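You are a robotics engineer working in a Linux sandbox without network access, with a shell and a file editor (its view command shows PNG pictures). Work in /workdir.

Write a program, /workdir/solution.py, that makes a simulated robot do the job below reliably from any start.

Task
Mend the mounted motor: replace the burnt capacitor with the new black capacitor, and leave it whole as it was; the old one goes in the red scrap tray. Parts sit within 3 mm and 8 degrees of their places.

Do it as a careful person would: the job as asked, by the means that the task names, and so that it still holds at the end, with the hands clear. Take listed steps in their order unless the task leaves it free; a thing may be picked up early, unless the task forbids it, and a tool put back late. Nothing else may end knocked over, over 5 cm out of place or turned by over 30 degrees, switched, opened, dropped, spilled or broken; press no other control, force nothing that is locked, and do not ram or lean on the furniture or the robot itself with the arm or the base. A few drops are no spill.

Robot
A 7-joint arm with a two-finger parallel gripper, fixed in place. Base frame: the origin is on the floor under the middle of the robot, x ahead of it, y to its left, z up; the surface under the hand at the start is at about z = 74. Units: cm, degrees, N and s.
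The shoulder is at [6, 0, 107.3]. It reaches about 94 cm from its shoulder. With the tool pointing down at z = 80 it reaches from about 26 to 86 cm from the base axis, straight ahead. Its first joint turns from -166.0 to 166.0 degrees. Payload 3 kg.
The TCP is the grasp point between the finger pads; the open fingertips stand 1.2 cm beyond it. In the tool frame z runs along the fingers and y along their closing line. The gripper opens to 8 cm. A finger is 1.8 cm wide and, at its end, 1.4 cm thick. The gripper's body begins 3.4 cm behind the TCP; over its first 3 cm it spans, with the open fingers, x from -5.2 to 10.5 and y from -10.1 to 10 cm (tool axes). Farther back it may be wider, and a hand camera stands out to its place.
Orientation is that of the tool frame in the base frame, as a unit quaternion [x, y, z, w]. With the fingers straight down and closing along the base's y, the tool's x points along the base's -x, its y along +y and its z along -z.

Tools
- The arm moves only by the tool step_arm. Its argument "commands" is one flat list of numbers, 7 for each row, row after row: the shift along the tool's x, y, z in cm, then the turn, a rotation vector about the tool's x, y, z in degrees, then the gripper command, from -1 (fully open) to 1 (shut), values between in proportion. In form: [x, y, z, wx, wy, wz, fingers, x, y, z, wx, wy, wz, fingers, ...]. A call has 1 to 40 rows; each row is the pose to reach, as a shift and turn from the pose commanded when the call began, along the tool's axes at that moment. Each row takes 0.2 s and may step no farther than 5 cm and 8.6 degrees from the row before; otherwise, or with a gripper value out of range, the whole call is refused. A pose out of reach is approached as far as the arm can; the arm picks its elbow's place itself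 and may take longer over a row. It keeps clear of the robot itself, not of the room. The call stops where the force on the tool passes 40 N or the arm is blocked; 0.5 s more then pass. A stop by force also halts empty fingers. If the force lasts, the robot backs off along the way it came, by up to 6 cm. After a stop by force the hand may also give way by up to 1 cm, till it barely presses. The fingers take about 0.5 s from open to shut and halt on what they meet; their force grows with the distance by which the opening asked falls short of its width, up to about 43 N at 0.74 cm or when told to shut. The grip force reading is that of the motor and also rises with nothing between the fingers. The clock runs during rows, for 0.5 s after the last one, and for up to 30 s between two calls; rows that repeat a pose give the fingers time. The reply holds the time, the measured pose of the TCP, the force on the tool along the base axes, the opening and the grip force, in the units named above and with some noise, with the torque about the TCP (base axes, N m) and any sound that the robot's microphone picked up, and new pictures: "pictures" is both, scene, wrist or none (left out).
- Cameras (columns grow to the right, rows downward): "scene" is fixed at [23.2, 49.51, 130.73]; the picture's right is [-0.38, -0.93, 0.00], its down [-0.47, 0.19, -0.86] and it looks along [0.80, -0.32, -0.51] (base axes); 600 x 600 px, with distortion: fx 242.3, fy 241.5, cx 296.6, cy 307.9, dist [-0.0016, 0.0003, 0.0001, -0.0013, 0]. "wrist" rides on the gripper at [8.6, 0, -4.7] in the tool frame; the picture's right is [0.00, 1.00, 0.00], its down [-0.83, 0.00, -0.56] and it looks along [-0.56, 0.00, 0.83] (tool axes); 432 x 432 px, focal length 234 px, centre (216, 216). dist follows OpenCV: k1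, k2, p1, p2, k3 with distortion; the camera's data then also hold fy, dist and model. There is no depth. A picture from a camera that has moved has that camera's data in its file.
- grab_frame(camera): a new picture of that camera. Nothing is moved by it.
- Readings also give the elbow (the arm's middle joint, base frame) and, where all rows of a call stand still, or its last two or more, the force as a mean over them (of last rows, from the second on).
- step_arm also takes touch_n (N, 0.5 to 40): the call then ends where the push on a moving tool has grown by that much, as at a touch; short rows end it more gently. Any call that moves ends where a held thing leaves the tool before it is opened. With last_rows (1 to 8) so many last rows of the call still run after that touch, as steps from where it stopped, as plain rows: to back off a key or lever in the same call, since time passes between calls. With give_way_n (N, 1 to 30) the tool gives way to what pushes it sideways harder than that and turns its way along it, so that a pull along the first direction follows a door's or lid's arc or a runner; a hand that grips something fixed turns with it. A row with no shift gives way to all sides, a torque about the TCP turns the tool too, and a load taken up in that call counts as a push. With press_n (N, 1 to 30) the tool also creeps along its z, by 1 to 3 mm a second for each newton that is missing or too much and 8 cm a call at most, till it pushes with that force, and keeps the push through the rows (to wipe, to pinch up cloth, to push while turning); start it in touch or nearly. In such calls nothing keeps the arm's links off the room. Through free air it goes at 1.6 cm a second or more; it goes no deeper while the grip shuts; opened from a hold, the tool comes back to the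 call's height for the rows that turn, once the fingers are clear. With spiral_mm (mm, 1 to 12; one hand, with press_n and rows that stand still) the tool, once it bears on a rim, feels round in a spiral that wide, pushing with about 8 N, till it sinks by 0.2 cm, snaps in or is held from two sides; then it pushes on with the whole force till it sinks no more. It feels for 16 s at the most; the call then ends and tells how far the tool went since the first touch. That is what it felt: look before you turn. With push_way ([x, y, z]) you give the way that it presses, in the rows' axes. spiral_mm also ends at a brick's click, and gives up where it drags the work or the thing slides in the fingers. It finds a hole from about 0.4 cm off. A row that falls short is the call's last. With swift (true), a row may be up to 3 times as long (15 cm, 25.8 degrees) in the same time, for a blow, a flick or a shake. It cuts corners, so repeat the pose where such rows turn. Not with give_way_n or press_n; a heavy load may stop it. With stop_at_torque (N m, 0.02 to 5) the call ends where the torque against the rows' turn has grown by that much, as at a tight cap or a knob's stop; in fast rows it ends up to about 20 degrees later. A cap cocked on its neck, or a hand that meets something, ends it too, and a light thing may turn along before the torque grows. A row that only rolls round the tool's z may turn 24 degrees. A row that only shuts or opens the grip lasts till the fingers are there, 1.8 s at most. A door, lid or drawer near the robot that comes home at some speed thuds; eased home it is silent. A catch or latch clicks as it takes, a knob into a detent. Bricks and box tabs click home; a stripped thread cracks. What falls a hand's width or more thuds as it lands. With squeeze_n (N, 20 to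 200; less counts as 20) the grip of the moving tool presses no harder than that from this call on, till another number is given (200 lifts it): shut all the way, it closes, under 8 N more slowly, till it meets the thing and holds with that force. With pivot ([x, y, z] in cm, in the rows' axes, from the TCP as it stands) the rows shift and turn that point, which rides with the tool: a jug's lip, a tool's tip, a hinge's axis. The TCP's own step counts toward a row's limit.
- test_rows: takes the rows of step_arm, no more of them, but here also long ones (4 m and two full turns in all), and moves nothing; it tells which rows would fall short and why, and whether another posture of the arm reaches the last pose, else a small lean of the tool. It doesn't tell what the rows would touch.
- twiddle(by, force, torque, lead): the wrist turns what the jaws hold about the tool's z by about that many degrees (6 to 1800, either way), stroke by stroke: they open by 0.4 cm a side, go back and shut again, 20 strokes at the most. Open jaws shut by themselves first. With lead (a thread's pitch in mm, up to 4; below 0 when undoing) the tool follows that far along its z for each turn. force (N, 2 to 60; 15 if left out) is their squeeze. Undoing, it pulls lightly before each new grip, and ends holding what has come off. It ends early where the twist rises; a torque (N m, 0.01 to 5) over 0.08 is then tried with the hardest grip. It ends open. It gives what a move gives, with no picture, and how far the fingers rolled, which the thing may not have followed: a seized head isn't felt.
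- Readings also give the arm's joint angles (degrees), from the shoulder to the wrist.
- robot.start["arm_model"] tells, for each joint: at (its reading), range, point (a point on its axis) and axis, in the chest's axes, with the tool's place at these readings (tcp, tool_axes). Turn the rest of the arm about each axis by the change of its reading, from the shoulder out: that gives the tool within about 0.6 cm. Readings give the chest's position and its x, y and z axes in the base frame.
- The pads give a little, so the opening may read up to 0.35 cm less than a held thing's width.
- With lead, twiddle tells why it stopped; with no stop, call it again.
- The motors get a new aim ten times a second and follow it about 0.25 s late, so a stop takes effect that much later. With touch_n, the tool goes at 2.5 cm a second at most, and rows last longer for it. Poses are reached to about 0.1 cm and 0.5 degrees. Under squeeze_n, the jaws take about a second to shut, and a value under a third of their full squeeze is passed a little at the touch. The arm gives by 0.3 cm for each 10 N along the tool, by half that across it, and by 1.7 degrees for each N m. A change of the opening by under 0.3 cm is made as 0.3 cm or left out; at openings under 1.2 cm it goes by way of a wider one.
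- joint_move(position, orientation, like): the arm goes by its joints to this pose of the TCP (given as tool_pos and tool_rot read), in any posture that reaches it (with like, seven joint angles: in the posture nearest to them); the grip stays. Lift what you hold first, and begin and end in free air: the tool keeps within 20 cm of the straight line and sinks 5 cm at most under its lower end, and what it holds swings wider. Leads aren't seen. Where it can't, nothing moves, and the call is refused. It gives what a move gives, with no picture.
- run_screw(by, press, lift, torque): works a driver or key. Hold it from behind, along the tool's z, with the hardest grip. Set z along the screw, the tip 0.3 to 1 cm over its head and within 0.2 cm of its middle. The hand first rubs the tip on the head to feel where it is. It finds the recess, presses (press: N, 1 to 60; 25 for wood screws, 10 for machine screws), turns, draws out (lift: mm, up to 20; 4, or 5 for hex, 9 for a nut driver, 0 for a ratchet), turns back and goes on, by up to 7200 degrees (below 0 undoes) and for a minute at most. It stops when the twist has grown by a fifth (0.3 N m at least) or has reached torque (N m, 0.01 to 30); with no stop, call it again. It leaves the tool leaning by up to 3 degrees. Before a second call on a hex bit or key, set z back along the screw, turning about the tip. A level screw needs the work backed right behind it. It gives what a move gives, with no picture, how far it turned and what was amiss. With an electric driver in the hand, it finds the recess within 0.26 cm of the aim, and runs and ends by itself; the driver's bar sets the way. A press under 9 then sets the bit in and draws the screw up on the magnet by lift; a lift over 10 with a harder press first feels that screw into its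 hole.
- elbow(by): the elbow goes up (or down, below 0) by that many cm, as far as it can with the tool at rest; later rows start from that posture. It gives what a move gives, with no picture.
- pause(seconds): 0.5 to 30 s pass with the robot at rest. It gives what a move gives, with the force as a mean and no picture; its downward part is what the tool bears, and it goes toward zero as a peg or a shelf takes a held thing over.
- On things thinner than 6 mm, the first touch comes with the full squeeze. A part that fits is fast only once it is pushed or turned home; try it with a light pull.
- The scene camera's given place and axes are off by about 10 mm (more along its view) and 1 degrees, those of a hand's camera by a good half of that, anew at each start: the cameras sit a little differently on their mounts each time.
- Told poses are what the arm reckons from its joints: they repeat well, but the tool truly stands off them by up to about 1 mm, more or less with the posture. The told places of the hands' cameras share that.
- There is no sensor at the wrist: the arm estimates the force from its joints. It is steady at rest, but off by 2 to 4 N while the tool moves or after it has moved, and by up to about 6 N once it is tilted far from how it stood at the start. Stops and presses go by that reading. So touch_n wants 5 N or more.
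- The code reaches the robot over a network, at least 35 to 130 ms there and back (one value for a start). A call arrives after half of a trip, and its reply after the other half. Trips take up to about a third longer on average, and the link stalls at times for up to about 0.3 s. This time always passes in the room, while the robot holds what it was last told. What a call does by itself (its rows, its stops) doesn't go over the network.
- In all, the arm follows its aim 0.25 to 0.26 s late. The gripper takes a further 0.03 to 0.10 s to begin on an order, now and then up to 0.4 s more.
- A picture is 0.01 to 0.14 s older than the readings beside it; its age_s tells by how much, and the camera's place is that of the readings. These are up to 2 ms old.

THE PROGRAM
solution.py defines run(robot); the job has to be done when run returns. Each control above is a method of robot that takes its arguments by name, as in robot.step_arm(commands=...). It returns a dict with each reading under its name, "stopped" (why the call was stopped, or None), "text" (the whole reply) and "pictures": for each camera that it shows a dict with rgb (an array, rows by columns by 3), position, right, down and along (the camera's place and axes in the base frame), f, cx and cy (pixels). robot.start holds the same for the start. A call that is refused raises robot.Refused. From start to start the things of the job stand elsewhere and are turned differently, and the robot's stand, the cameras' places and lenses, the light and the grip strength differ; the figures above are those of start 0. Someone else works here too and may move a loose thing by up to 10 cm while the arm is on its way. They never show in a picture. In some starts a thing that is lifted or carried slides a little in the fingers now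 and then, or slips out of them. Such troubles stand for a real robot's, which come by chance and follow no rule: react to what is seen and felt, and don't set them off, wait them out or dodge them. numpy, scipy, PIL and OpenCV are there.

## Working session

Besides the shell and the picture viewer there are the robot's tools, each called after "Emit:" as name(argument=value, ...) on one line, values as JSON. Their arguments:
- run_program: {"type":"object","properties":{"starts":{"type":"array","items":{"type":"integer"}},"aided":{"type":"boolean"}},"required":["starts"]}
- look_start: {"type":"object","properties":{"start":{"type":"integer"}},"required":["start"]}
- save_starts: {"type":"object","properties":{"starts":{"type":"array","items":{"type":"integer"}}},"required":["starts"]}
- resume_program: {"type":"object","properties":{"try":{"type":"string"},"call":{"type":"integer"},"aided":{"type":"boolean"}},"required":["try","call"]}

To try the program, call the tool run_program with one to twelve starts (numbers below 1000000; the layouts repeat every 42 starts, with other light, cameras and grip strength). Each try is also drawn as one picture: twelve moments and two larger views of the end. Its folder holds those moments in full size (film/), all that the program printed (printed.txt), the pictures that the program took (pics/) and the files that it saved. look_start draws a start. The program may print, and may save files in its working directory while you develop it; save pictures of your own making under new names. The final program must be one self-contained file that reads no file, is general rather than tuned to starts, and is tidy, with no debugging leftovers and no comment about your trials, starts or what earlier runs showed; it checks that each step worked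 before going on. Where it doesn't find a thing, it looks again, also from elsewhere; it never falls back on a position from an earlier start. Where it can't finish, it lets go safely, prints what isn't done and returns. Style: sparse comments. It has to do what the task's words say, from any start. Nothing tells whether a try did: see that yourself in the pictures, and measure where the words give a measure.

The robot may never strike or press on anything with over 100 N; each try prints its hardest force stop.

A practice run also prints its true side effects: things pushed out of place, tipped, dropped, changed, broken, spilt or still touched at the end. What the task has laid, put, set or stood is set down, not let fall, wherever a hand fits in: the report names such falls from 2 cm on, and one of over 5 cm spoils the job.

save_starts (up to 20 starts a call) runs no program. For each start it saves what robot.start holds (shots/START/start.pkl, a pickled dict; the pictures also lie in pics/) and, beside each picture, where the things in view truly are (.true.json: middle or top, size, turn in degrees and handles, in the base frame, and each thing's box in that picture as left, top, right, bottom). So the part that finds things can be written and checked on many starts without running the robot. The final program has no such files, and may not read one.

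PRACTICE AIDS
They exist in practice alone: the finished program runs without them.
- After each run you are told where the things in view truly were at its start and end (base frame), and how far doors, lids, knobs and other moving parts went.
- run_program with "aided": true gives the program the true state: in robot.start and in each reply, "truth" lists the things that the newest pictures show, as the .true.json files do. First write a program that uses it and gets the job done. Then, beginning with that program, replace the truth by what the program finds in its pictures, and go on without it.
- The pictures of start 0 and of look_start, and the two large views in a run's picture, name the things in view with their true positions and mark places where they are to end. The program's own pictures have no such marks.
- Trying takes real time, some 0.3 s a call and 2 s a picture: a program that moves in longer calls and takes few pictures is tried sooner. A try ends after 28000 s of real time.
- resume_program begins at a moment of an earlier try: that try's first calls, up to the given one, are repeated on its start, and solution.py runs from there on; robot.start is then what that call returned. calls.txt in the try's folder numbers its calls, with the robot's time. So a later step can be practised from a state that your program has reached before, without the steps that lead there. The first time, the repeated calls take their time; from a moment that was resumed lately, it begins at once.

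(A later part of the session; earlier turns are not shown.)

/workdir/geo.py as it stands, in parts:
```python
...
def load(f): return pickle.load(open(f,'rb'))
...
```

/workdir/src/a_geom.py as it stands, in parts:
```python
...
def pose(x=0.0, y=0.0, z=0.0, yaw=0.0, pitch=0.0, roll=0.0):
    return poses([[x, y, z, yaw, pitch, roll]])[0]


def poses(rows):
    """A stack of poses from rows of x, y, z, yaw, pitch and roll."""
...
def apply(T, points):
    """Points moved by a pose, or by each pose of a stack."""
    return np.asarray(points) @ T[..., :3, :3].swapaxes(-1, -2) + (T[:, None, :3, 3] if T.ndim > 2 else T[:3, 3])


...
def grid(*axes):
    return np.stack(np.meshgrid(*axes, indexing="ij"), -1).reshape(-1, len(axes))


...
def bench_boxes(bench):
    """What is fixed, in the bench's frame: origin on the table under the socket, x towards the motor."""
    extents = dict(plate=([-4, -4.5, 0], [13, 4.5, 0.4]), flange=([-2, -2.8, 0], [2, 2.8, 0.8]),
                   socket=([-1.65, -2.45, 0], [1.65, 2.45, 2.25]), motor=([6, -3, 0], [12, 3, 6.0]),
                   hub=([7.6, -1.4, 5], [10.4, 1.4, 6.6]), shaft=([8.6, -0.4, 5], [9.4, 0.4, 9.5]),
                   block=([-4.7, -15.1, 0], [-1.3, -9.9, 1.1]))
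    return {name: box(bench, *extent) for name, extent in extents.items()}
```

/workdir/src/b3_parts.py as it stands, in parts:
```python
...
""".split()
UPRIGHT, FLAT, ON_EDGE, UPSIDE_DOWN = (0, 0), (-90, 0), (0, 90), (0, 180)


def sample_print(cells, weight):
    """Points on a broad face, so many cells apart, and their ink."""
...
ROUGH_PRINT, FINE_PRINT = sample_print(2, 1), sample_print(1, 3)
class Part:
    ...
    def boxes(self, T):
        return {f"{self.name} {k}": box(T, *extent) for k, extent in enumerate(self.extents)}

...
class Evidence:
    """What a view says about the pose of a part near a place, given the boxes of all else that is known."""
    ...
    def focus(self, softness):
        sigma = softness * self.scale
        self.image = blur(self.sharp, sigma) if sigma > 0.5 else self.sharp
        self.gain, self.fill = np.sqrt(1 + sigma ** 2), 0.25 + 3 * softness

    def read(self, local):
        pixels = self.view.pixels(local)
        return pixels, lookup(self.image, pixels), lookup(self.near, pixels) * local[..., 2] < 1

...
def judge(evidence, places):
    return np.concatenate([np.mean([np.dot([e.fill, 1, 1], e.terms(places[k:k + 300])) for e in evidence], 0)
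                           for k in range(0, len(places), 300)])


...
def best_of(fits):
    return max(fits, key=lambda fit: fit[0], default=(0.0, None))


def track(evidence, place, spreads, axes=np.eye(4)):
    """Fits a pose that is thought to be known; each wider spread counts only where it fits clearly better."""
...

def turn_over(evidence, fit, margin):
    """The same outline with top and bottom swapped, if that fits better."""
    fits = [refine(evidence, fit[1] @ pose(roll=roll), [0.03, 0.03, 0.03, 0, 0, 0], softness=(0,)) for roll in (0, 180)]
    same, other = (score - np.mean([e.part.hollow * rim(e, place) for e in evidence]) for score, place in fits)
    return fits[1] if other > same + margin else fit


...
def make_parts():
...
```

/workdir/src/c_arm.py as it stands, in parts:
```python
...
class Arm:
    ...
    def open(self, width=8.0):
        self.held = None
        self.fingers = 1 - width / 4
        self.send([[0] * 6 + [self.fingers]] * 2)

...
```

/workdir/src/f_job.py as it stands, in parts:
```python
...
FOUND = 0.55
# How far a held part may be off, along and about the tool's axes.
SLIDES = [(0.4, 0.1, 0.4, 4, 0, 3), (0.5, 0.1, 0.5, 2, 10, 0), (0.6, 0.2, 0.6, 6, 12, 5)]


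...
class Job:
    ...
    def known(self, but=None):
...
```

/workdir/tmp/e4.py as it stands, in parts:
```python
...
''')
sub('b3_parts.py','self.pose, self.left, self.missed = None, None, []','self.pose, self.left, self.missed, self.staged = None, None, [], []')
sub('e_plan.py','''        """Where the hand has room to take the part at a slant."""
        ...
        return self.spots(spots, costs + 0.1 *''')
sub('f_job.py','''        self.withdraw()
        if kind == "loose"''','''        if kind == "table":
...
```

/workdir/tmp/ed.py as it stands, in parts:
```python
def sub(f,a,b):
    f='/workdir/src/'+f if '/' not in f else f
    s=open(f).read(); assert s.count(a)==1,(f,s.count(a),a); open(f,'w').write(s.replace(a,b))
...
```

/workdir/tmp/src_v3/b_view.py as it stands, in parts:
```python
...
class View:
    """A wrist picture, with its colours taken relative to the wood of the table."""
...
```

```bash
cd /workdir && cat src/d_room.py src/e_plan.py; cat tail.py; cat an.sh sl.sh tmp/ed.py
```

```text
def hand_points(*widths):
    """Points on the hand, in the tool's frame: fingers, body, side box, camera stalk, wrist and camera."""
    tool = np.eye(4)
    extents = [([-2.3, -10.1, -5], [2.3, 10.1, -3.35], 0.8), ([-2.8, -10.4, -14], [2.8, 10.4, -5], 1.5),
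               ([-5.3, -2.2, -10], [-2.8, 2.2, -4.3], 1.0), ([2.8, -0.7, -11], [9, 0.7, -6.5], 1.4), ([-5, -5, -26], [5, 5, -12], 2.5)]
    pieces = [(piece, 0.5) for width in widths for piece in finger_boxes(tool, width)]
    pieces += [(box(tool, low, high), spacing) for low, high, spacing in extents] + [(box(LENS, [-1.7, -1.7, -4], [1.7, 1.7, 0]), 1.0)]
    return np.float32(np.concatenate([apply(T, shell(half, spacing)) for (T, half), spacing in pieces]))


def disc(radius):
    return cv2.getStructuringElement(cv2.MORPH_ELLIPSE, (2 * round(radius / CELL) + 1,) * 2)


def depth(mask):
    return cv2.distanceTransform(np.uint8(mask), cv2.DIST_L2, 3) * CELL


class Room:
    """The table about the bench as a map of heights: known things by their boxes, all else by where no wood shows."""

    def __init__(self, bench):
        self.corner, self.count = bench[:2, 3] - 50, round(100 / CELL)
        axis = (np.arange(self.count) + 0.5) * CELL
        self.cells = grid(self.corner[0] + axis, self.corner[1] + axis, [TABLE_Z]).reshape(self.count, self.count, 3)
        self.bare = np.zeros((self.count, self.count), np.uint8)
        ahead = apply(inv(bench), self.cells)[..., 0]
        self.front, self.back, self.solid = ahead < -20, ahead > 12, np.zeros(ahead.shape, bool)

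    def note(self, view):
        wood = cv2.morphologyEx(view.wood, cv2.MORPH_OPEN, np.ones((5, 5)))
        wood[view.nearness(finger_boxes(view.tool, view.width), 0.7) > 0] = 0
        steep = norm(self.cells - view.camera[:3, 3], axis=2) < 2.2 * (view.camera[2, 3] - TABLE_Z)
        self.bare |= (lookup(wood, view.project(self.cells)) > 0.5) & steep & ~self.solid

    def index(self, points):
        return tuple(np.moveaxis(np.clip((points[..., :2] - self.corner) / CELL, 0, self.count - 1).astype(int), -1, 0))

    def tops(self, boxes, margin):
        """The heights of the boxes above the table, widened by a margin."""
        height = np.zeros(self.bare.shape, np.float32)
        for T, half in boxes:
            window = tuple(slice(k.min(), k.max() + 1) for k in self.index(apply(T, shell(half, 99))))
            share = free_share(T[:3, 3] + [0, 0, 1e4], self.cells[window], [(T, half)])
            height[window] = np.maximum(height[window], (1 - share) * 1e4)
        return cv2.dilate(height + 0.15 * (height > 0), disc(margin))

    def clutter(self, boxes):
        """How deep each cell lies within what is neither bare table nor one of the boxes."""
        clear = self.bare | (self.tops(boxes, 1.0) > 0)
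        _, patches, sizes, _ = cv2.connectedComponentsWithStats(cv2.dilate(clear, disc(0.4)))
        table = (clear > 0) & (sizes[patches, cv2.CC_STAT_AREA] * CELL ** 2 > 100)
        return depth(cv2.morphologyEx(np.uint8(~table & ~self.front), cv2.MORPH_OPEN, disc(0.15)))

    def heights(self, boxes, margin, ignored=()):
        """The heights with the clutter, which is taken to be the higher the wider it is."""
        clutter = self.clutter([*boxes, *ignored])
        height = np.minimum(0.3 * (clutter > 0) + 2.1 * clutter, 28)
        return np.maximum(cv2.dilate(np.float32(height), disc(margin)), self.tops(boxes, margin))

    def wide(self, boxes):
        """The clutter that is much wider than a part."""
        return depth(self.clutter(boxes) < 4.5) < 4.5

    def screen(self, boxes, views):
        """Blanks the wide clutter out of the views."""
        wide = self.wide(boxes)
        for view in views:
            pixels = grid(*map(np.arange, view.light.shape))[:, ::-1]
            rays = np.c_[(pixels - view.centre) / view.focal, np.ones(len(pixels))] @ view.camera[:3, :3].T
            ends = view.camera[:3, 3] + rays * (view.camera[2, 3] - TABLE_Z) / np.maximum(-rays[:, 2:], 0.01)
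            view.blank = wide[self.index(ends)].reshape(view.light.shape)

    def spare(self, heights, places, points):
        """For each pose of a stack, how far the points could sink before they touch."""
        spare = [np.zeros(0)]
        for k in range(0, len(places), 500):
            moved = apply(np.float32(places[k:k + 500]), points)
            spare.append((moved[..., 2] - heights[self.index(moved)]).min(1) - TABLE_Z)
        return np.concatenate(spare)

    def vacant(self, heights, spots, radius):
        """Which spots have bare table all round them."""
        free = (heights == 0) & (~self.front | (cv2.morphologyEx(self.bare, cv2.MORPH_CLOSE, disc(0.3)) > 0))
        return depth(free)[self.index(spots)] > radius

    def route(self, heights, A, B, points, lowest):
        """Stations from A to B: up, across at the lowest clear height, perhaps with a bend, and down."""
        way = B[:2, 3] - A[:2, 3]
        aside = np.array([way[1], -way[0]]) / max(norm(way), 8)
        routes = []
        for bend in (0, 4, -4, 8, -8, 13, -13):
            middle = hand(*(A[:2, 3] + B[:2, 3]) / 2 + bend * aside, (A[2, 3] + B[2, 3]) / 2, *(wrist_angles(A) + wrist_angles(B)) / 2)
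            path = np.array([A] + between(A, middle, 0.7, 3) + between(middle, B, 0.7, 3))
            height = max(lowest, (path[:, 2, 3] - self.spare(heights, path, points)).max() + 0.5)
            stations = [raised(T, max(height - T[2, 3], 0)) for T in ([A, middle, B] if bend else [A, B])]
            routes.append((height + 0.2 * abs(bend), stations))
        return min(routes, key=lambda route: route[0])[1]
BLOCK = pose(-3, -12.5, 2.6)


def make_grasps(part):
    """Ways to hold a part: the tool's poses in its frame, the widths between the pads, and the costs."""
    ways = [(pose(), 1, 0), (pose(yaw=90), 0, 6)] + [(pose(roll=90), 2, 15)] * bool(part.pins)
    turns = poses(grid([0], [0], [0], [0, 180], [0], [0]))[:, None] @ poses(grid([0], [0], [0], [0], range(0, 360, 2), [0])) @ DOWN
    grasps, widths, costs = [], [], []
    for turn, across, cost in ways:
        turned = pose(z=-part.pins / 2 * (across == 2)) @ turn @ turns.reshape(-1, 4, 4)
        for shares in grid(*[[0, 0.4, -0.4, 0.62, -0.62]] * 2):
            shares = np.insert(shares, across, 0)
            off = norm(shares + 0.45 * turned[:, :3, 2], axis=1)
            for back in (0, 0.45, 0.95):
                tools = pose(*shares * part.half) @ turned @ pose(z=-back)
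                bite = (part.half - abs(apply(tools, [[0, 0, 1.2]])[:, 0])).min(1)
                fine = (off < 0.6) & ((back == 0) | ((bite > 0.55) & (np.arange(len(off)) % 3 == 0)))
                grasps.append(tools[fine])
                costs.append(cost + 8 * off[fine] ** 2 + 18 * back)
                widths.append(np.full(fine.sum(), 2 * part.half[across] + part.pins * (across == 2)))
    return [np.concatenate(column) for column in (grasps, widths, costs)]


def strain(tools, most_lean):
    """The cost of each pose of the tool to the wrist; infinite beyond its range."""
    lean = np.degrees(np.arccos(np.clip(-tools[:, 2, 2], -1, 1)))
    yaw = (np.degrees(np.arctan2(-tools[:, 1, 0], -tools[:, 0, 0])) - bearing(tools) + 135) % 360 - 135
    fine = (lean <= most_lean) & (yaw > -100) & (yaw < 190) & ((lean < 31) | (abs(yaw) < 80))
    return np.where(fine, 0.08 * lean + 0.03 * np.maximum(abs(yaw) - 45, 0), np.inf)


def looking(spot, distance, yaw, pitch):
    """The tool's pose that has a spot in the middle of the picture."""
    return hand(*spot, yaw, pitch) @ pose(*-LENS[:3, 3] - distance * LENS[:3, 2])


def lean_of(T):
    return np.degrees(np.arccos(min(abs(T[2, 2]), 1)))


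def levelled(part, T):
    """The pose in which a part comes to rest when it is let go almost level."""
    axis = abs(T[2, :3]).argmax()
    level = T.copy()
    level[:3, :3] = Rotation.from_rotvec(np.cross(T[:3, axis] * np.sign(T[2, axis]), [0, 0, 1])).as_matrix() @ T[:3, :3]
    return raised(level, part.bottom(T) - part.bottom(level))


def from_line(points, start, end):
    share = np.clip((points - start) @ (end - start) / norm(end - start) ** 2, 0, 1)
    return norm(points - start - share[:, None] * (end - start), axis=1)


class Goal:
    """Poses in which a part may be left on a level floor; spots, yaws, pitches and spins each come with a cost."""

    def __init__(self, kind, part, frame, floor, spots, yaws, pitches, spins):
        choices = [np.reshape(choice, (-1, columns)) for choice, columns in zip((spots, yaws, pitches, spins), (3, 2, 2, 2))]
        picks = grid(*[np.arange(len(choice)) for choice in choices])
        spot, yaw, pitch, spin = (choice[pick] for choice, pick in zip(choices, picks.T))
        self.kind, self.most_lean = kind, 14 if kind == "seat" else 60
        self.costs = np.float64(spot[:, -1] + yaw[:, -1] + pitch[:, -1] + spin[:, -1])
        self.places = np.tile(frame, (len(picks), 1, 1))
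        if len(picks):
            zero = np.zeros(len(picks))
            self.places = frame @ poses(np.c_[spot[:, :2], zero, yaw[:, 0], pitch[:, 0], zero])
            self.places = self.places @ poses(np.c_[zero, zero, zero, spin[:, 0], zero, zero])
            self.places[:, 2, 3] += floor - part.bottom(self.places)


def priced(values, best=0.0, rate=0.0):
    return [[value, rate * abs(value - best)] for value in values]


class Planner:
    """Chooses how to take a part and where to leave it."""

    def __init__(self, arm, room, bench, tray, part, others):
        self.arm, self.room, self.bench, self.tray, self.part = arm, room, bench, tray, part
        shadow = [] if part.pose is None else [(T, half + 0.6) for T, half in part.boxes(part.pose).values()]
        self.maps = [room.heights(others, margin, shadow) for margin in (0.7, 0.25)]
        self.refused = []

    def spots(self, spots, costs, count):
        """The cheapest spots of the bench's frame that are free, with their costs."""
        radius = norm(self.part.half[1:]) + 0.75
        costs = np.where(self.room.vacant(self.maps[1], apply(self.bench, spots), radius), costs, np.inf)
        best = np.argsort(costs)[:min(count, np.count_nonzero(costs < np.inf))]
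        return np.c_[spots[best, :2], costs[best]]

    def parking(self):
        """Near the socket, but out of the way of the hand at the block and of the way to the tray."""
        spots = grid(np.arange(-20, 7, 1.5), np.arange(-21, 20, 1.5), [0])
        tray = apply(inv(self.bench), self.tray[:3, 3]) * [1, 1, 0]
        by_block = (spots[:, 1] < 2.5) & (spots[:, 0] > -21)
        return self.spots(spots, norm(spots - [-4, 0, 0], axis=1) + 15 * by_block + 8 * (from_line(spots, np.zeros(3), tray) < 5.5), 25)

    def staging(self):
        """Where the hand has room to take the part at a slant; rather not where it has lain before."""
        spots = grid(np.arange(-19, -8, 2.0), np.arange(-24, 20, 3.0), [0])
        tools = self.bench @ poses(np.c_[spots, 0 * spots]) @ hand(0.6, 0, 2.0, 0, 52)
        costs = self.crowding(tools, hand_points(8)) + 0.25 * abs(norm(tools[:, :2, 3] - SHOULDER, axis=1) - 45)
        for T in self.part.staged:
            costs += 2 * (norm(apply(self.bench, spots) - T[:3, 3], axis=1) < 5)
        return self.spots(spots, costs + 0.1 * norm(tools[:, :2, 3] - self.arm.pose[:2, 3], axis=1), 4)

    def goals(self, aim):
        """The aim, and after it the poses from which the aim may be easier to reach."""
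        part, bench = self.part, self.bench
        level, either, all_round = priced([0]), priced([0, 180]), priced(range(0, 360, 30))
        if aim == "seat":
            yield Goal("seat", part, bench, part.bottom(bench @ pose(z=part.seat)), [0, 0, 0], level, level, priced([0, 180], 0, 0.01))
        if aim == "tray":
            pitches = priced([20, 24, 28, 36, 45, 60, 75, 90, 105], 90, 0.15) + [[180, 10]]
            yield Goal("tray", part, self.tray, TABLE_Z + 0.4, [0, 0, 0], all_round, pitches, priced([0, 90, 180, 270]))
        elif aim and part.pins:
            yield Goal("block", part, bench, part.bottom(bench @ BLOCK), [*BLOCK[:2, 3], 0], priced([0, 6, -6], 0, 1),
                       priced([0, 2, -2, 4, -4, 7, -7], 0, 0.7), either)
        elif aim:
            yield Goal("park", part, bench, TABLE_Z, self.parking(), priced(range(-90, 91, 30), 0, 0.05),
                       priced([0, 10, -10], 0, 0.5), priced([0, 90, 180, 270]))
        spots, square = self.staging(), priced([0, 25, -25], 0, 0.15)
        flat = priced(range(60, 121, 10), 90, 0.25)
        yield Goal("table", part, bench, TABLE_Z, spots, square, flat, either)
        yield Goal("table", part, bench, TABLE_Z, spots[:2], all_round, flat + [[45, 12], [12, 20]] * bool(part.pins), either)
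        yield Goal("table", part, bench, TABLE_Z, spots, square, priced([90, 180]), priced([0, 90, 180, 270]))

    def last_resort(self, grasp):
        """The part just as it is held, with room under it for the fingertips."""
        x, y, z = (self.arm.pose @ inv(grasp))[2, :3]
        pitch, spin = np.degrees([np.arctan2(np.hypot(x, y), z), np.arctan2(y, -x)])
        spots = np.r_[self.staging(), self.parking() + [0, 0, 20]]
        yield Goal("loose", self.part, self.bench, TABLE_Z + 0.6, spots, priced(range(0, 360, 15)), [pitch, 0], [spin, 0])

    def crowding(self, tools, points, extra=0):
        """The cost of how near the hand comes to things; infinite where it would touch."""
        wide, narrow = (np.maximum(heights, extra) for heights in self.maps)
        cost = np.full(len(tools), np.inf)
        rest = np.flatnonzero(self.room.spare(narrow, tools, points[::11]) > 0.04)
        for heights, surcharge in ((narrow, 5), (wide, 0)):
            spare = self.room.spare(heights, tools[rest], points)
            rest, spare = rest[spare > 0.04], spare[spare > 0.04]
            cost[rest] = np.minimum(cost[rest], surcharge + 10 * np.maximum(0.4 - spare, 0))
        return cost

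    def reaches(self, *tools):
        if any(far < 3 and turn < 12 for far, turn in (gap(T, other) for T in tools for other in self.refused)):
            return False
        for T in tools:
            if not self.arm.reaches(T):
                self.refused.append(T)
                return False
        return True

    def picks(self, most_lean):
        """The clear ways to take the part where it is: tool poses, grasps, widths, openings and costs."""
        part, found = self.part, []
        grasps, widths, costs = make_grasps(part)
        own = self.room.tops(part.boxes(part.pose).values(), 0.25)
        for skew, play, surcharge in ((0, 1.8, 0), (0, 1.1, 4), (12, 2.2, 12), (-12, 2.2, 12)):
            tools = part.pose @ grasps @ pose(roll=skew)
            cost = costs + surcharge + strain(tools, most_lean)
            if skew:
                cost[abs(tools[:, 2, 1]) > abs((part.pose @ grasps)[:, 2, 1]) - 0.15] = np.inf
            for width in np.unique(widths):
                some = (widths == width) & (cost < np.inf)
                cost[some] += self.crowding(tools[some], hand_points(min(width + play, 8)), own)
            found.append([column[cost < np.inf] for column in (tools, grasps, widths, np.minimum(widths + play, 8), cost)])
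        return [np.concatenate(column) for column in zip(*found)]

    def pairs(self, goal, tools, grasps, widths, costs):
        """Yields a grasp's number and a place for the part that go together, the cheapest first."""
        upright = np.float32(-goal.places[:, 2, :3]) @ np.float32(grasps[:, :3, 2].T)
        places, ways = np.nonzero(upright > np.cos(np.radians(goal.most_lean)))
        cheapest = np.argsort(costs[ways] + goal.costs[places] - 8 * upright[places, ways])[:150000]
        places, ways = places[cheapest], ways[cheapest]
        ends = goal.places[places] @ grasps[ways]
        turn = norm(ends[:, :3, 1] - tools[ways, :3, 1], axis=1)
        total = costs[ways] + goal.costs[places] + strain(ends, goal.most_lean) + 3 * turn
        order = np.argsort(total)[:np.count_nonzero(total < np.inf)]
        for batch in np.split(order, range(3000, len(order), 3000)):
            for width in np.unique(widths[ways[batch]]):
                some = batch[widths[ways[batch]] == width]
                total[some] += self.crowding(ends[some], hand_points(width, width + RELEASE))
            for k in batch[np.argsort(total[batch])]:
                if total[k] < np.inf:
                    yield ways[k], goal.places[places[k]]

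    def choose_pick(self, aim, most_lean, missed):
        """The tool's pose, the grasp, the width and the opening for the first goal that can be served."""
        tools, grasps, widths, openings, costs = self.picks(most_lean)
        for T in missed:
            costs += 15 * (norm(tools[:, :3, 3] - T[:3, 3], axis=1) < 2) * (norm(tools[:, :3, 0] - T[:3, 0], axis=1) < 0.6)
        for goal in self.goals(aim):
            for way, place in self.pairs(goal, tools, grasps, widths, costs):
                if self.reaches(tools[way], place @ grasps[way]):
                    return tools[way], grasps[way], widths[way], openings[way]
        raise Setback(f"there is no way to take the {self.part.name}")

    def choose_place(self, aim, grasp, width):
        for goal in chain(self.goals(aim), self.last_resort(grasp)):
            for _, place in self.pairs(goal, self.arm.pose[None], grasp[None], np.array([width]), np.zeros(1)):
                if self.reaches(place @ grasp):
                    return goal.kind, place
        raise Setback(f"there is no place to put the {self.part.name} down")


# ---- development only ----
import pickle, time, traceback
_LOG=open('log.txt','w'); _VIEWS=[]; _TR={}; _S=dict(job=None,n=0)
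_print=print
def dbg(*a):
    j=_S['job']; _LOG.write(f"{j.arm.reply['t']:6.1f} "+' '.join(map(str,a))+'\n'); _LOG.flush()
def print(*a): _print(*a); dbg('PRINT',*a)
def _p(T):
    j=_S['job']
    if T is None: return 'None'
    if j.bench is not None: T=inv(j.bench)@T
    return '(%.2f %.2f %.2f|%.1f %.1f %.1f)'%(*T[:3,3],*angles(T))
def _pp(T):
    j=_S['job']
    if T is None: return 'None'
    T=inv(j.bench)@T
    return '(%.2f %.2f %.2f|yaw %.1f tilt %.1f roll %.1f)'%(*T[:3,3],np.degrees(np.arctan2(-T[0,1],T[1,1])),np.degrees(np.arccos(np.clip(T[2,2],-1,1))),np.degrees(np.arcsin(np.clip(T[2,1],-1,1))))
_N={'new capacitor':'new black capacitor','burnt capacitor':'burnt capacitor','cover':'grey capacitor cover','tray':'scrap tray'}
def _err(part,T):
    t=_TR.get(_N[part.name])
    if T is None or t is None or t['_n']!=len(_VIEWS)-1 and t['_n']<len(_VIEWS)-3: return ''
    c=apply(T,[0,0,-part.pins/2]); d=inv(_S['job'].bench)[:3,:3]@(c-t.get('centre',t.get('top')))
    return 'ERR %.2f %.2f %.2f tilt %.1f'%(*d,np.degrees(np.arccos(np.clip(T[2,2],-1,1)))-t.get('tilt',0))
def _wrap(owner,name,after):
    f=getattr(owner,name) if not isinstance(owner,dict) else owner[name]
    def g(*a,**k):
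        t0=time.process_time(); r=f(*a,**k); after(r,time.process_time()-t0,*a,**k); return r
    if isinstance(owner,dict): owner[name]=g
    else: setattr(owner,name,g)
def _view(self):
    o=self.robot.grab_frame(camera='wrist')
    for t in o.get('truth',[]): _TR[t['name']]=dict(t,_n=len(_VIEWS))
    view=View(o['pictures']['wrist'],self.arm.width,self.mount)
    if self.room and not self.arm.held: self.room.note(view)
    _VIEWS.append(dict(name=sys._getframe(1).f_code.co_name,pic=o['pictures']['wrist'],w=self.arm.width,t=self.arm.reply['t'],truth={k:v for k,v in _TR.items() if k in _N.values()},poses={p.name:p.pose for p in self.parts},grasp=self.grasp if self.arm.held else None))
    return view
import sys
Job.view=_view
_G=globals()
_wrap(_G,'find_plate',lambda r,t,v: dbg('plate %.2f'%r[0],_p(r[1]),'v',len(_VIEWS)-1))
_wrap(_G,'calibrate',lambda r,t,*a: dbg('calib',_p(r[0]),_p(r[1]),r[2],[ (k,v['centre'],v['yaw']) for k,v in _TR.items() if 'cover' in k]))
_wrap(_G,'search',lambda r,t,part,*a: dbg('search',part.name,'%.2f'%r[0],_pp(r[1]),_err(part,r[1]),'v',len(_VIEWS)-1,'cpu %.1f'%t))
_wrap(_G,'track',lambda r,t,e,*a: dbg('  track',e[0].part.name,'%.2f'%r[0],_pp(r[1]),'d %.2f %.1f'%gap(r[1],a[0]),_err(e[0].part,r[1]),'v',len(_VIEWS)-1))
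_wrap(Planner,'choose_pick',lambda r,t,s,aim,*a: dbg('PICK',s.part.name,aim,'hand',_p(r[0]@DOWN),'off',np.round(r[1][:3,3],2),'w',r[2],r[3],'refused',len(s.refused),'cpu %.1f'%t))
_wrap(Planner,'choose_place',lambda r,t,s,aim,g,w: dbg('PLACE',s.part.name,r[0],_pp(r[1]),'hand',_p(r[1]@g@DOWN),'cpu %.1f'%t))
_ref=refine
def refine(e,p,s,*a,**k):
    r=_ref(e,p,s,*a,**k)
    if sys._getframe(2).f_code.co_name=='let_go': dbg('    letgo %.2f'%r[0])
    return r
def _st(a): return _p(a.pose@DOWN),a.reply['ft_force'],(a.reply['stopped'] or '')[15:75],a.reply.get('heard') or ''
_wrap(Arm,'feel',lambda r,t,a,T,*x: dbg('  feel',r,'left %.2f'%gap(a.pose,T)[0],*_st(a)))
_wrap(Arm,'press',lambda r,t,a,*x,**k: dbg('  press',x[:2],k,a.snapped,*_st(a)))
_wrap(Arm,'shut',lambda r,t,a,w: dbg('  shut',a.width,a.reply['joint angles']))
_wrap(Job,'travel',lambda r,t,j,T: j.arm.held and dbg('  carried',_p(j.arm.pose@DOWN),'bottom %.1f'%(j.load.bottom(j.arm.pose@inv(j.grasp))-TABLE_Z)))
def _sent(r,t,a,rows,**k):
    if r and 'touch_n' not in k and 'press_n' not in k: dbg('  STOP',r[:150],*_st(a))
    elif a.reply.get('heard') and 'press_n' not in k: dbg('  heard',a.reply['heard'])
_wrap(Arm,'send',_sent)
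_init=Job.__init__
def _i(self,robot): _init(self,robot); _S['job']=self
Job.__init__=_i
_run=run
def run(robot):
    try: _run(robot)
    except Exception: dbg('CRASH',traceback.format_exc()); raise
    finally:
        j=_S['job']; dbg('END cpu %.0f'%time.process_time())
        pickle.dump(dict(B=j.bench,mount=j.mount,log=_VIEWS,bare=j.room and np.packbits(j.room.bare)),open('log.pkl','wb'))
#!/bin/bash
# anomalies only
for r in "$@"; do echo "== $r $(grep -c PICK $r/log.txt) picks; $(grep END $r/log.txt)"; grep -E "press \(28.*False|feel False|STOP|thud|PRINT (Try|Stop)|CRASH" $r/log.txt | sed 's/capacitor/c/' | cut -c1-130
awk '/search|track/ { for(i=1;i<=NF;i++) if($i=="ERR"){ s=($4+0==$4)?$4:$5; if($3!="tray" && ($(i+1)^2+$(i+2)^2+$(i+3)^2>0.16 || $(i+5)^2>36 || s<0.6)) print } }' $r/log.txt | sed 's/capacitor/c/' | cut -c1-150; done
python tmp/endcheck.py "$@"
#!/bin/bash
# short log: only the notable lines
for d in "$@"; do echo "== $d"; grep -E "calib|search|PICK|PLACE|PRINT|STOP|press|CRASH|END|feel False|Error|line " runs/$d/log.txt | sed -E 's/ cpu [0-9.]+$//; s/ refused 0//; s/: it sank and bears again.*the c//; s/capacitor/c/g' | cut -c1-${W:-150}; done
def sub(f,a,b):
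    f='/workdir/src/'+f if '/' not in f else f
    s=open(f).read(); assert s.count(a)==1,(f,s.count(a),a); open(f,'w').write(s.replace(a,b))
def cut(f,a,b,new=''):
    f='/workdir/src/'+f if '/' not in f else f
    s=open(f).read(); assert s.count(a)==1,(f,s.count(a),a); i=s.index(a); j=s.index(b,i); open(f,'w').write(s[:i]+new+s[j:])
```

```bash
cd /workdir && W=170 ./sl.sh 061_start143 | tail -60; grep -n "track cover" runs/061_start143/log.txt | cut -c1-160
```

```text
== 061_start143
  18.0 calib (-0.26 0.11 -0.52|-0.3 0.3 0.1) (66.89 -33.12 74.06|-45.2 0.0 0.0) 134 [('grey c cover', [67.0, -33.0, 77.2], -135.0)]
  18.0 search tray 1.20 (-2.54 14.50 1.44|yaw 114.5 tilt 0.0 roll 0.0) ERR 0.20 0.07 1.10 tilt 0.0 v 7
  18.0 search new c 1.51 (-9.02 -8.79 0.94|yaw 146.9 tilt 90.0 roll 0.0) ERR -0.01 -0.12 0.00 tilt 0.0 v 7
  18.0 PICK new c block hand (-9.52 -8.46 1.56|-33.1 -12.0 -0.0) off [ 0.62  0.   -0.6 ] w 3.8 5.6
  50.1 PLACE new c table (-19.00 -12.00 1.19|yaw 180.0 tilt 100.0 roll 0.0) hand (-19.49 -11.99 1.89|-0.0 -2.0 -0.0)
  56.0 PLACE new c table (-19.00 -12.00 0.94|yaw 180.0 tilt 90.0 roll 0.0) hand (-19.84 -12.00 3.09|-0.3 -4.7 0.0)
  70.9 PICK new c block hand (-18.18 -12.07 1.56|-0.7 52.0 -0.0) off [0.62 0.   0.93] w 3.8 5.6
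  84.0 PLACE new c block (-3.00 -12.50 2.60|yaw 180.0 tilt 0.0 roll 0.0) hand (-3.64 -12.52 3.49|-0.0 -38.0 0.0)
 109.6 PICK cover park hand (0.00 -0.00 4.09|-0.0 0.0 0.0) off [0.   0.   0.94] w 5.6 7.3999999999999995
 123.2 PLACE cover park (-9.50 3.00 2.29|yaw -0.0 tilt 0.0 roll 0.0) hand (-9.51 3.06 3.22|-0.0 0.0 0.0)
 146.4 PICK burnt c tray hand (0.00 -0.00 4.33|-0.0 0.0 0.0) off [0.   0.   0.93] w 3.8 5.6
 162.3 PLACE burnt c tray (-2.76 14.42 2.51|yaw -5.3 tilt 28.0 roll 0.0) hand (-3.20 14.51 3.39|-5.3 -28.0 0.0)
 170.0 PLACE burnt c tray (-2.76 14.42 2.51|yaw -5.3 tilt 28.0 roll 0.0) hand (-3.27 14.44 3.72|-4.7 -28.0 0.1)
 191.0 search burnt c 1.06 (-3.80 14.48 1.48|yaw -6.6 tilt 90.4 roll 1.5) ERR 0.02 -0.07 0.14 tilt 0.4 v 33
 191.0 PICK new c seat hand (-3.03 -12.59 3.53|-0.3 0.0 0.0) off [0.   0.   0.93] w 3.8 5.6
 216.4 PLACE new c seat (0.00 -0.00 3.40|yaw 180.0 tilt 0.0 roll 0.0) hand (0.03 0.02 4.32|-0.0 0.0 0.0)
 234.3   press (28,) {'spiral_mm': 3} True (0.02 0.06 4.33|0.2 1.7 0.2) [-1.1, 2.0, 1.6] 3 snap
 241.1 PICK cover seat hand (-9.40 2.94 3.23|0.0 0.0 0.0) off [0.   0.   0.94] w 5.6 7.3999999999999995
 257.2 PLACE cover seat (0.00 -0.00 3.15|yaw -0.0 tilt 0.0 roll 0.0) hand (0.07 0.05 4.04|-0.0 0.0 0.0)
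 263.6 PRINT Trying again: the arm was held up on its way.
 264.9 PLACE cover seat (0.00 -0.00 3.15|yaw -0.0 tilt 0.0 roll 0.0) hand (0.07 0.05 4.04|-0.0 0.0 0.0)
 267.5 PLACE cover park (-9.50 3.00 2.29|yaw -0.0 tilt 0.0 roll 0.0) hand (-7.95 2.91 1.66|0.6 -0.0 -0.1)
 273.7 PLACE cover table (-19.00 -6.00 1.94|yaw -0.0 tilt 90.0 roll 0.0) hand (-15.46 -6.00 3.47|-0.2 21.0 -0.6)
 292.8 PICK cover seat hand (-18.08 -6.13 2.74|0.4 54.0 -0.0) off [-0.8   0.    0.94] w 5.6 7.3999999999999995
 307.7 PLACE cover park (-9.50 3.00 2.29|yaw -0.0 tilt 0.0 roll 0.0) hand (-10.25 2.99 3.23|-0.0 -36.0 0.0)
 317.3   feel False left 0.71 (-10.25 3.05 4.74|-0.1 -36.1 -0.1) [-1.1, -0.5, 2.9] 3: the force on the tool changed by as much as was asked; th 
 317.3 PRINT Trying again: the cover met something on its way down.
 318.7 PLACE cover park (-9.50 3.00 2.29|yaw -0.0 tilt 0.0 roll 0.0) hand (-10.25 2.99 3.23|-0.0 -36.0 0.0)
 321.3 PRINT Trying again: the arm was held up on its way.
 322.7 PLACE cover park (-9.50 3.00 2.29|yaw -0.0 tilt 0.0 roll 0.0) hand (-10.25 2.99 3.23|-0.0 -36.0 0.0)
 325.3 PRINT Trying again: the arm was held up on its way.
 326.6 PLACE cover table (-19.00 -0.00 1.94|yaw -0.0 tilt 90.0 roll 0.0) hand (-18.06 -0.01 2.69|-0.0 54.0 -0.0)
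 331.6 PLACE cover table (-19.00 -0.00 1.94|yaw -0.0 tilt 90.0 roll 0.0) hand (-16.61 0.00 2.43|2.0 54.0 2.4)
 347.2 PICK cover seat hand (-18.09 0.00 2.74|-0.1 54.0 -0.0) off [-0.8   0.    0.94] w 5.6 7.3999999999999995
 361.0 PLACE cover park (-9.50 3.00 2.29|yaw -0.0 tilt 0.0 roll 0.0) hand (-10.30 2.98 3.24|-0.0 -36.0 0.0)
 379.3 PICK cover seat hand (-9.46 2.92 3.23|-0.1 0.0 0.0) off [0.   0.   0.94] w 5.6 7.3999999999999995
 391.7 PLACE cover seat (0.00 -0.00 3.15|yaw -0.0 tilt 0.0 roll 0.0) hand (-0.01 0.04 4.15|-0.0 0.0 0.0)
 416.2   press (28,) {'spiral_mm': 3} False (0.56 -0.55 5.42|0.4 0.1 1.1) [-0.7, 1.5, 1.6] 3 
 428.9   press (28,) {'spiral_mm': 4} True (0.03 0.05 4.03|-0.3 -1.4 0.2) [-0.8, 2.5, -0.2] 3 snap
 443.6 PRINT The motor is mended and the burnt c is in the tray.
 443.6 END
40: 115.3   track cover 0.90 (0.05 0.00 3.15|yaw 0.2 tilt 0.0 roll 0.0) d 0.05 0.2 ERR 0.05 -0.16 0.01 tilt 0.0 v 20
41: 116.9   track cover 1.08 (-0.04 0.00 3.15|yaw 0.2 tilt 0.0 roll 0.0) d 0.04 0.2 ERR -0.03 -0.15 0.01 tilt 0.0 v 21
47: 130.0   track cover 1.29 (-9.67 2.97 7.94|yaw 0.4 tilt 0.0 roll 0.1) d 0.11 0.0 ERR -0.04 -0.13 0.09 tilt 0.0 v 22
53: 143.4   track cover 1.20 (-9.40 2.94 2.29|yaw 0.0 tilt 0.0 roll 0.0) d 0.11 0.0 ERR 0.02 -0.08 0.05 tilt 0.0 v 24
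90: 246.6   track cover 1.20 (-9.40 2.97 2.29|yaw 0.0 tilt 0.0 roll 0.0) d 0.02 0.0 ERR 0.02 -0.06 0.05 tilt 0.0 v 40
91: 248.4   track cover 1.19 (-9.41 2.95 2.29|yaw -0.6 tilt 0.0 roll 0.0) d 0.02 0.6 ERR 0.01 -0.08 0.05 tilt 0.0 v 41
98: 267.5   track cover 0.59 (-1.42 0.27 9.84|yaw -0.9 tilt 0.0 roll 0.0) d 2.13 0.0 ERR 1.13 -0.02 3.40 tilt -69.0 v 42
101: 273.7   track cover 1.02 (-10.76 2.67 4.20|yaw 0.8 tilt 68.8 roll 0.4) d 3.54 69.0 ERR -0.07 -0.07 0.06 tilt -0.2 v 43
104: 280.8   track cover 1.45 (-18.98 -6.02 4.33|yaw -0.3 tilt 89.9 roll -0.1) d 0.03 0.0 ERR 0.03 -0.11 0.09 tilt -0.1 v 44
110: 292.8   track cover 1.31 (-19.02 -6.13 1.94|yaw 0.4 tilt 90.0 roll 0.0) d 0.13 0.4 ERR -0.01 -0.08 0.00 tilt 0.0 v 46
112: 299.2   track cover 1.59 (-18.92 -6.11 1.94|yaw 0.3 tilt 90.0 roll 0.0) d 0.10 0.0 ERR 0.09 -0.06 0.00 tilt 0.0 v 47
113: 300.9   track cover 1.54 (-18.93 -6.12 1.94|yaw 0.2 tilt 90.0 roll 0.0) d 0.02 0.1 ERR 0.08 -0.07 0.00 tilt 0.0 v 48
118: 314.2   track cover 0.33 (-9.74 2.97 3.78|yaw -0.2 tilt 0.0 roll -0.1) d 0.24 0.0 ERR -0.04 -0.06 1.44 tilt 0.0 v 49
127: 331.6   track cover 1.53 (-20.41 -0.14 4.33|yaw -0.1 tilt 89.8 roll -1.6) d 1.48 0.7 ERR 0.03 -0.02 0.09 tilt -0.2 v 50
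130: 335.0   track cover 1.59 (-19.01 0.01 2.46|yaw -0.3 tilt 90.1 roll 0.2) d 0.02 0.0 ERR 0.09 -0.10 0.12 tilt -0.9 v 51
136: 347.2   track cover 1.32 (-19.03 0.01 1.94|yaw -0.1 tilt 90.0 roll 0.0) d 0.03 0.1 ERR 0.00 -0.03 0.00 tilt 0.0 v 53
138: 353.6   track cover 1.65 (-18.97 0.02 1.94|yaw -0.5 tilt 90.0 roll 0.0) d 0.06 0.4 ERR 0.06 -0.02 0.00 tilt 0.0 v 54
139: 355.2   track cover 1.60 (-18.99 0.02 1.94|yaw -0.7 tilt 90.0 roll 0.0) d 0.03 0.2 ERR 0.04 -0.02 0.00 tilt 0.0 v 55
144: 366.0   track cover 1.15 (-9.63 2.99 3.72|yaw -0.1 tilt 0.0 roll -0.4) d 0.12 0.0 ERR -0.07 -0.04 -0.02 tilt -1.0 v 56
150: 379.3   track cover 1.15 (-9.46 2.92 2.29|yaw -0.1 tilt 0.0 roll 0.0) d 0.09 0.1 ERR 0.03 -0.03 0.05 tilt 0.0 v 58
152: 384.2   track cover 1.20 (-9.48 2.90 2.29|yaw -0.5 tilt 0.0 roll 0.0) d 0.03 0.4 ERR 0.01 -0.06 0.05 tilt 0.0 v 59
153: 385.8   track cover 1.14 (-9.46 2.93 2.29|yaw -0.5 tilt 0.0 roll 0.0) d 0.03 0.0 ERR 0.03 -0.03 0.05 tilt 0.0 v 60
158: 398.6   track cover 1.24 (-0.08 -0.16 8.00|yaw -0.5 tilt 0.0 roll -0.3) d 0.13 0.0 ERR -0.00 -0.11 0.06 tilt 0.0 v 61
160: 401.9   track cover 1.03 (-0.04 0.01 5.05|yaw -1.0 tilt 0.0 roll -0.2) d 0.05 0.0 ERR -0.10 -0.08 0.11 tilt 0.0 v 62
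162: 416.2   track cover 0.77 (0.46 -0.62 4.54|yaw -0.3 tilt 0.0 roll 0.7) d 0.01 0.0 ERR -0.03 -0.14 0.10 tilt -2.0 v 63
163: 418.3   track cover 0.72 (0.48 -0.60 4.95|yaw 0.0 tilt 0.3 roll 0.9) d 0.02 0.0 ERR -0.01 -0.13 0.01 tilt -1.7 v 64
168: 436.1   track cover 1.02 (-0.02 -0.02 3.15|yaw 0.1 tilt 0.0 roll 0.0) d 0.03 0.1 ERR -0.01 -0.18 0.01 tilt 0.0 v 66
170: 441.7   track cover 1.09 (0.01 0.01 3.15|yaw 0.0 tilt 0.0 roll 0.0) d 0.02 0.0 ERR 0.01 -0.14 0.01 tilt 0.0 v 68
```

```bash
cd /workdir && cat tmp/hx.py tmp/hb.py tmp/hr.py; cat tmp/v1.py; cat tmp/mk.py; ls runs | tail -40; df -h /workdir | tail -1
```

```text
exec(open('/workdir/dev.py').read())
N={'new capacitor':'new black capacitor','burnt capacitor':'burnt capacitor','cover':'grey capacitor cover'}
cnt={}
for r in sorted(os.listdir('runs')):
    if r[:3] not in sys.argv[1:] or not os.path.exists(f'runs/{r}/log.pkl'): continue
    d=loadrun(r); out=[]
    for k,e in enumerate(d['log']):
        if e['grasp'] is None or e['name'] not in ('put','line_up','within'): continue
        v=View(e['pic'],e['w'],d['mount']); T=v.tool@inv(e['grasp'])
        c=[(norm(np.array(t['centre'])-T[:3,3]),n,t) for n in N for t in [e['truth'].get(N[n])] if t and t['_n']==k and e['poses'][n] is None]
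        if not c: continue
        far,n,t=min(c,key=lambda x:x[0])
        if far>2.5: continue
        out.append(dict(e,run=r,k=k,part=n,t=t,B=d['B'],mount=d['mount'])); cnt[n]=cnt.get(n,0)+1
    pickle.dump(out,open(f'tmp/held/{r}.pkl','wb'))
print(cnt)
# usage: hb.py part variant.py tag [half]
exec(open('/workdir/dev.py').read())
cv2.setNumThreads(1)
def fit(ev,T0,v): return track([ev],T0,SLIDES,v.tool)
exec(open(sys.argv[2]).read())
P={p.name:p for p in make_parts()}; part=P[sys.argv[1]]; res=[]
for f in sorted(glob.glob(os.environ.get('SET','tmp/held')+'/*.pkl')):
    for e in pickle.load(open(f,'rb')):
        if e['part']!=part.name: continue
        v=View(e['pic'],e['w'],e['mount']); known=bench_boxes(e['B'])
        for n,T in e['poses'].items():
            if T is not None and n!=part.name: known.update(P[n].boxes(T))
        T0=v.tool@inv(e['grasp']); ev=Evidence(v,part,T0[:3,3],known)
        sc,T=fit(ev,T0,v)
        def err(T): return np.r_[inv(v.tool)[:3,:3]@(apply(T,[0,0,-part.pins/2])-e['t']['centre']),np.degrees(np.arccos(np.clip(T[2,2],-1,1)))-e['t']['tilt']]
        res.append(dict(run=e['run'],k=e['k'],name=e['name'],sc=sc,e0=err(T0),e=err(T),T=T,T0=T0,tilt=e['t']['tilt']))
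pickle.dump(res,open(f'tmp/res_{sys.argv[3]}.pkl','wb'))
E=np.array([r['e'] for r in res]); E0=np.array([r['e0'] for r in res])
print(sys.argv[3],len(E),'mean',E.mean(0),'sd',E.std(0),'tilt>4:',(abs(E[:,3])>4).sum(),'>7:',(abs(E[:,3])>7).sum(),'pos>.3:',(norm(E[:,:3],axis=1)>.3).sum(),'| prior tilt>4',(abs(E0[:,3])>4).sum(),'pos>.3',(norm(E0[:,:3],axis=1)>.3).sum())
exec(open('/workdir/dev.py').read())
res=pickle.load(open(f'tmp/res_{sys.argv[1]}.pkl','rb'))
for r in res:
    if r['run']=='057_start100' and r['k']>42: continue
    if abs(r['e'][3])>3.5 or norm(r['e'][:3])>.3 or len(sys.argv)>2 and (abs(r['e0'][3])>3.5 or norm(r['e0'][:3])>.35): print(r['run'],r['k'],r['name'],'%.2f'%r['sc'],'prior',np.round(r['e0'],2),'fit',np.round(r['e'],2),'tilt',r['tilt'])
print(np.percentile([r['sc'] for r in res],[1,5,25,50,75]))
exec(open('/workdir/dev.py').read())
ims=[]; P={p.name:p for p in make_parts()}
for r,k in eval(sys.argv[1]):
    d=loadrun(r); e=d['log'][k]; v=View(e['pic'],e['w'],d['mount']); im=bgr(v)
    for n,T in e['poses'].items():
        if T is not None and n in sys.argv[2:]: wire(im,v,P[n],T)
    ims.append(tag(im,r+' '+str(k)))
show(ims,min(3,len(ims)))
import glob,sys,pickle,numpy as np
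run,body=sys.argv[1],open(sys.argv[2]).read()
d=pickle.load(open(f'/workdir/runs/{run}/log.pkl','rb'))
s='\n\n'.join(open(f).read() for f in sorted(glob.glob('/workdir/src/*.py')))
open('/workdir/solution.py','w').write(s+f"\nB=np.array({d['B'].tolist()})\nMOUNT=np.array({d['mount'].tolist()})\n"+body)
056_start97
056_start98
057_start100
057_start102
057_start104
057_start105
057_start107
057_start108
057_start109
057_start110
057_start111
057_start112
057_start113
057_start99
058_start100
058_start114
058_start115
059_start126
059_start127
059_start128
059_start129
059_start130
059_start131
059_start132
059_start133
059_start134
059_start135
059_start136
059_start137
060_start131
061_start131
061_start138
061_start139
061_start140
061_start141
061_start142
061_start143
061_start144
061_start145
061_start148
/dev/vda        252G  8.5G   73G  11% /
```

```bash
cd /workdir && cp -r src tmp/src_v4 && python - <<'P'
exec(open('tmp/ed.py').read())
sub('b3_parts.py','''def turn_over(evidence, fit, margin):''','''def regain(evidence, place, tool):
    """Fits a held part that has slid or swung far between the pads."""
    for e in evidence:
        e.focus(0.25)
    slides = np.arange(-2, 2.1, 0.5)
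    places = tool @ poses(grid(slides, [0], slides, [0], range(-80, 81, 8), [0])) @ inv(tool) @ place
    scores, fits = judge(evidence, places), []
    for _ in range(3):
        best = places[scores.argmax()]
        fits.append(track(evidence, best, SLIDES[:1], tool))
        scores[(places[:, :3, :3] * best[:3, :3]).sum((1, 2)) > 2.9] = -9
    return best_of(fits)


def turn_over(evidence, fit, margin):''')
sub('f_job.py','''# How far a held part may be off, along and about the tool's axes.
SLIDES = [(0.4, 0.1, 0.4, 4, 0, 3), (0.5, 0.1, 0.5, 2, 10, 0), (0.6, 0.2, 0.6, 6, 12, 5)]
''','')
sub('b3_parts.py','''UPRIGHT, FLAT, ON_EDGE, UPSIDE_DOWN = (0, 0), (-90, 0), (0, 90), (0, 180)
''','''UPRIGHT, FLAT, ON_EDGE, UPSIDE_DOWN = (0, 0), (-90, 0), (0, 90), (0, 180)
# How far a held part may be off, along and about the tool's axes.
SLIDES = [(0.4, 0.1, 0.4, 4, 0, 3), (0.5, 0.1, 0.5, 2, 10, 0), (0.6, 0.2, 0.6, 6, 12, 5)]
''')
P
cat dev.py | head -40; ls tmp/held | wc -l; du -sh tmp/held
cat > tmp/hg.py <<'P'
# usage: hg.py part seed count : perturbed priors; compare track with regain
exec(open('/workdir/dev.py').read())
import time
cv2.setNumThreads(1)
P={p.name:p for p in make_parts()}; part=P[sys.argv[1]]; res=[]; rng=np.random.default_rng(int(sys.argv[2]))
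for f in sorted(glob.glob('tmp/held/*.pkl')):
    for e in pickle.load(open(f,'rb')):
        if e['part']!=part.name or rng.random()>float(sys.argv[3]): continue
        v=View(e['pic'],e['w'],e['mount']); known=bench_boxes(e['B'])
        for n,T in e['poses'].items():
            if T is not None and n!=part.name: known.update(P[n].boxes(T))
        T0=v.tool@inv(e['grasp'])
        def err(T): return np.r_[inv(v.tool)[:3,:3]@(apply(T,[0,0,-part.pins/2])-e['t']['centre']),np.degrees(np.arccos(np.clip(T[2,2],-1,1)))-e['t']['tilt']]
        for mode in (0,1):
            d=pose() if mode==0 else pose(rng.uniform(-1.3,1.3),0,rng.uniform(-1.6,0.5),0,rng.choice([0,1])*rng.uniform(-60,60))
            T1=v.tool@d@inv(v.tool)@T0
            ev=[Evidence(v,part,T1[:3,3],known,FINE_PRINT if part.name.startswith('new') else ROUGH_PRINT)]
            a=track(ev,T1,SLIDES,v.tool); t0=time.process_time(); b=regain(ev,T1,v.tool)
            res.append(dict(run=e['run'],k=e['k'],mode=mode,a=a[0],b=b[0],ea=err(a[1]),eb=err(b[1]),t=time.process_time()-t0))
pickle.dump(res,open(f'tmp/rg_{part.name[:3]}.pkl','wb'))
P
(timeout 560 python tmp/hg.py cover 0 0.25 &  timeout 560 python tmp/hg.py "new capacitor" 0 0.15; wait); ls -la tmp/rg_*
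```

```text
import sys; sys.path.insert(0,"/workdir")
import pickle,glob,json,sys,time,os
import numpy as np
from mont import mont
for f in sorted(glob.glob('/workdir/src/*.py')): exec(compile(open(f).read(),f,'exec'))
np.set_printoptions(suppress=True,linewidth=170,precision=3)
def truthB(s):
    th={}
    for c in ('scene','wrist'):
        for t in json.load(open(f'/workdir/shots/{s}/pics/000_{c}.true.json'))['things']: th[t['name']]=t
    c=th['grey capacitor cover']; return pose(c['centre'][0],c['centre'][1],74,c['yaw']+90),th
def toolpose(d):
    T=pose(*d['tool_pos']); T[:3,:3]=Rotation.from_quat(d['tool_rot']).as_matrix(); return T
def show(ims,cols,name='v'): cv2.imwrite(f'/workdir/tmp/{name}.png',mont(ims,cols))
def bgr(v,s=1): return cv2.resize(np.uint8(v.rgb[...,::-1]),None,fx=s,fy=s,interpolation=cv2.INTER_CUBIC)
def dots(im,uv,s=1,col=(0,255,0),r=1):
    for q in np.reshape(uv,(-1,2)):
        if np.all(abs(q)<3000): cv2.circle(im,tuple(np.round((q+.5)*s-.5).astype(int).tolist()),r,col,-1) if r else im.__setitem__(tuple(np.clip(np.round((q[::-1]+.5)*s-.5).astype(int),0,len(im)-1)),col)
    return im
RUNS=['012_start8']+[f'013_start{k}' for k in (19,4,11,22,17,6,26,14,10,1)]
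def loadrun(r): return pickle.load(open(f'/workdir/runs/{r}/log.pkl','rb'))
def gimg(x,lo=0,hi=1): return cv2.cvtColor(np.uint8(np.clip((x-lo)/(hi-lo),0,1)*255),cv2.COLOR_GRAY2BGR)
def wire(im,v,part,T,s=1,col=(0,255,0)):
    e=part.edges; eye=apply(inv(T),v.camera[:3,3]); a=((eye-e[:,:3])*e[:,6:9]).sum(1)>0; b=((eye-e[:,:3])*e[:,9:]).sum(1)>0
    dots(im,v.project(apply(T,e[(a^b)|(a&b&(e[:,11]!=0)),:3])),s,col,0)
    return dots(im,v.project(apply(T,[[0,.9,-part.half[2]-part.pins],[0,-.9,-part.half[2]-part.pins]])),s,(0,0,255),1)
def crop(im,v,T,s=1,r=100):
    c=np.round((v.project(T[:3,3])+.5)*s).astype(int); im=np.pad(im,((r,r),(r,r),(0,0))); c=np.clip(c,0,432*s)
    return im[c[1]:c[1]+2*r,c[0]:c[0]+2*r].copy()
def tag(im,t): cv2.putText(im,t,(3,12),0,.42,(0,255,255),1); return im
68
373M	tmp/held
-rw-r--r-- 1 agent agent 20894 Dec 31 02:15 tmp/rg_cov.pkl
-rw-r--r-- 1 agent agent 20872 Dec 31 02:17 tmp/rg_new.pkl
```

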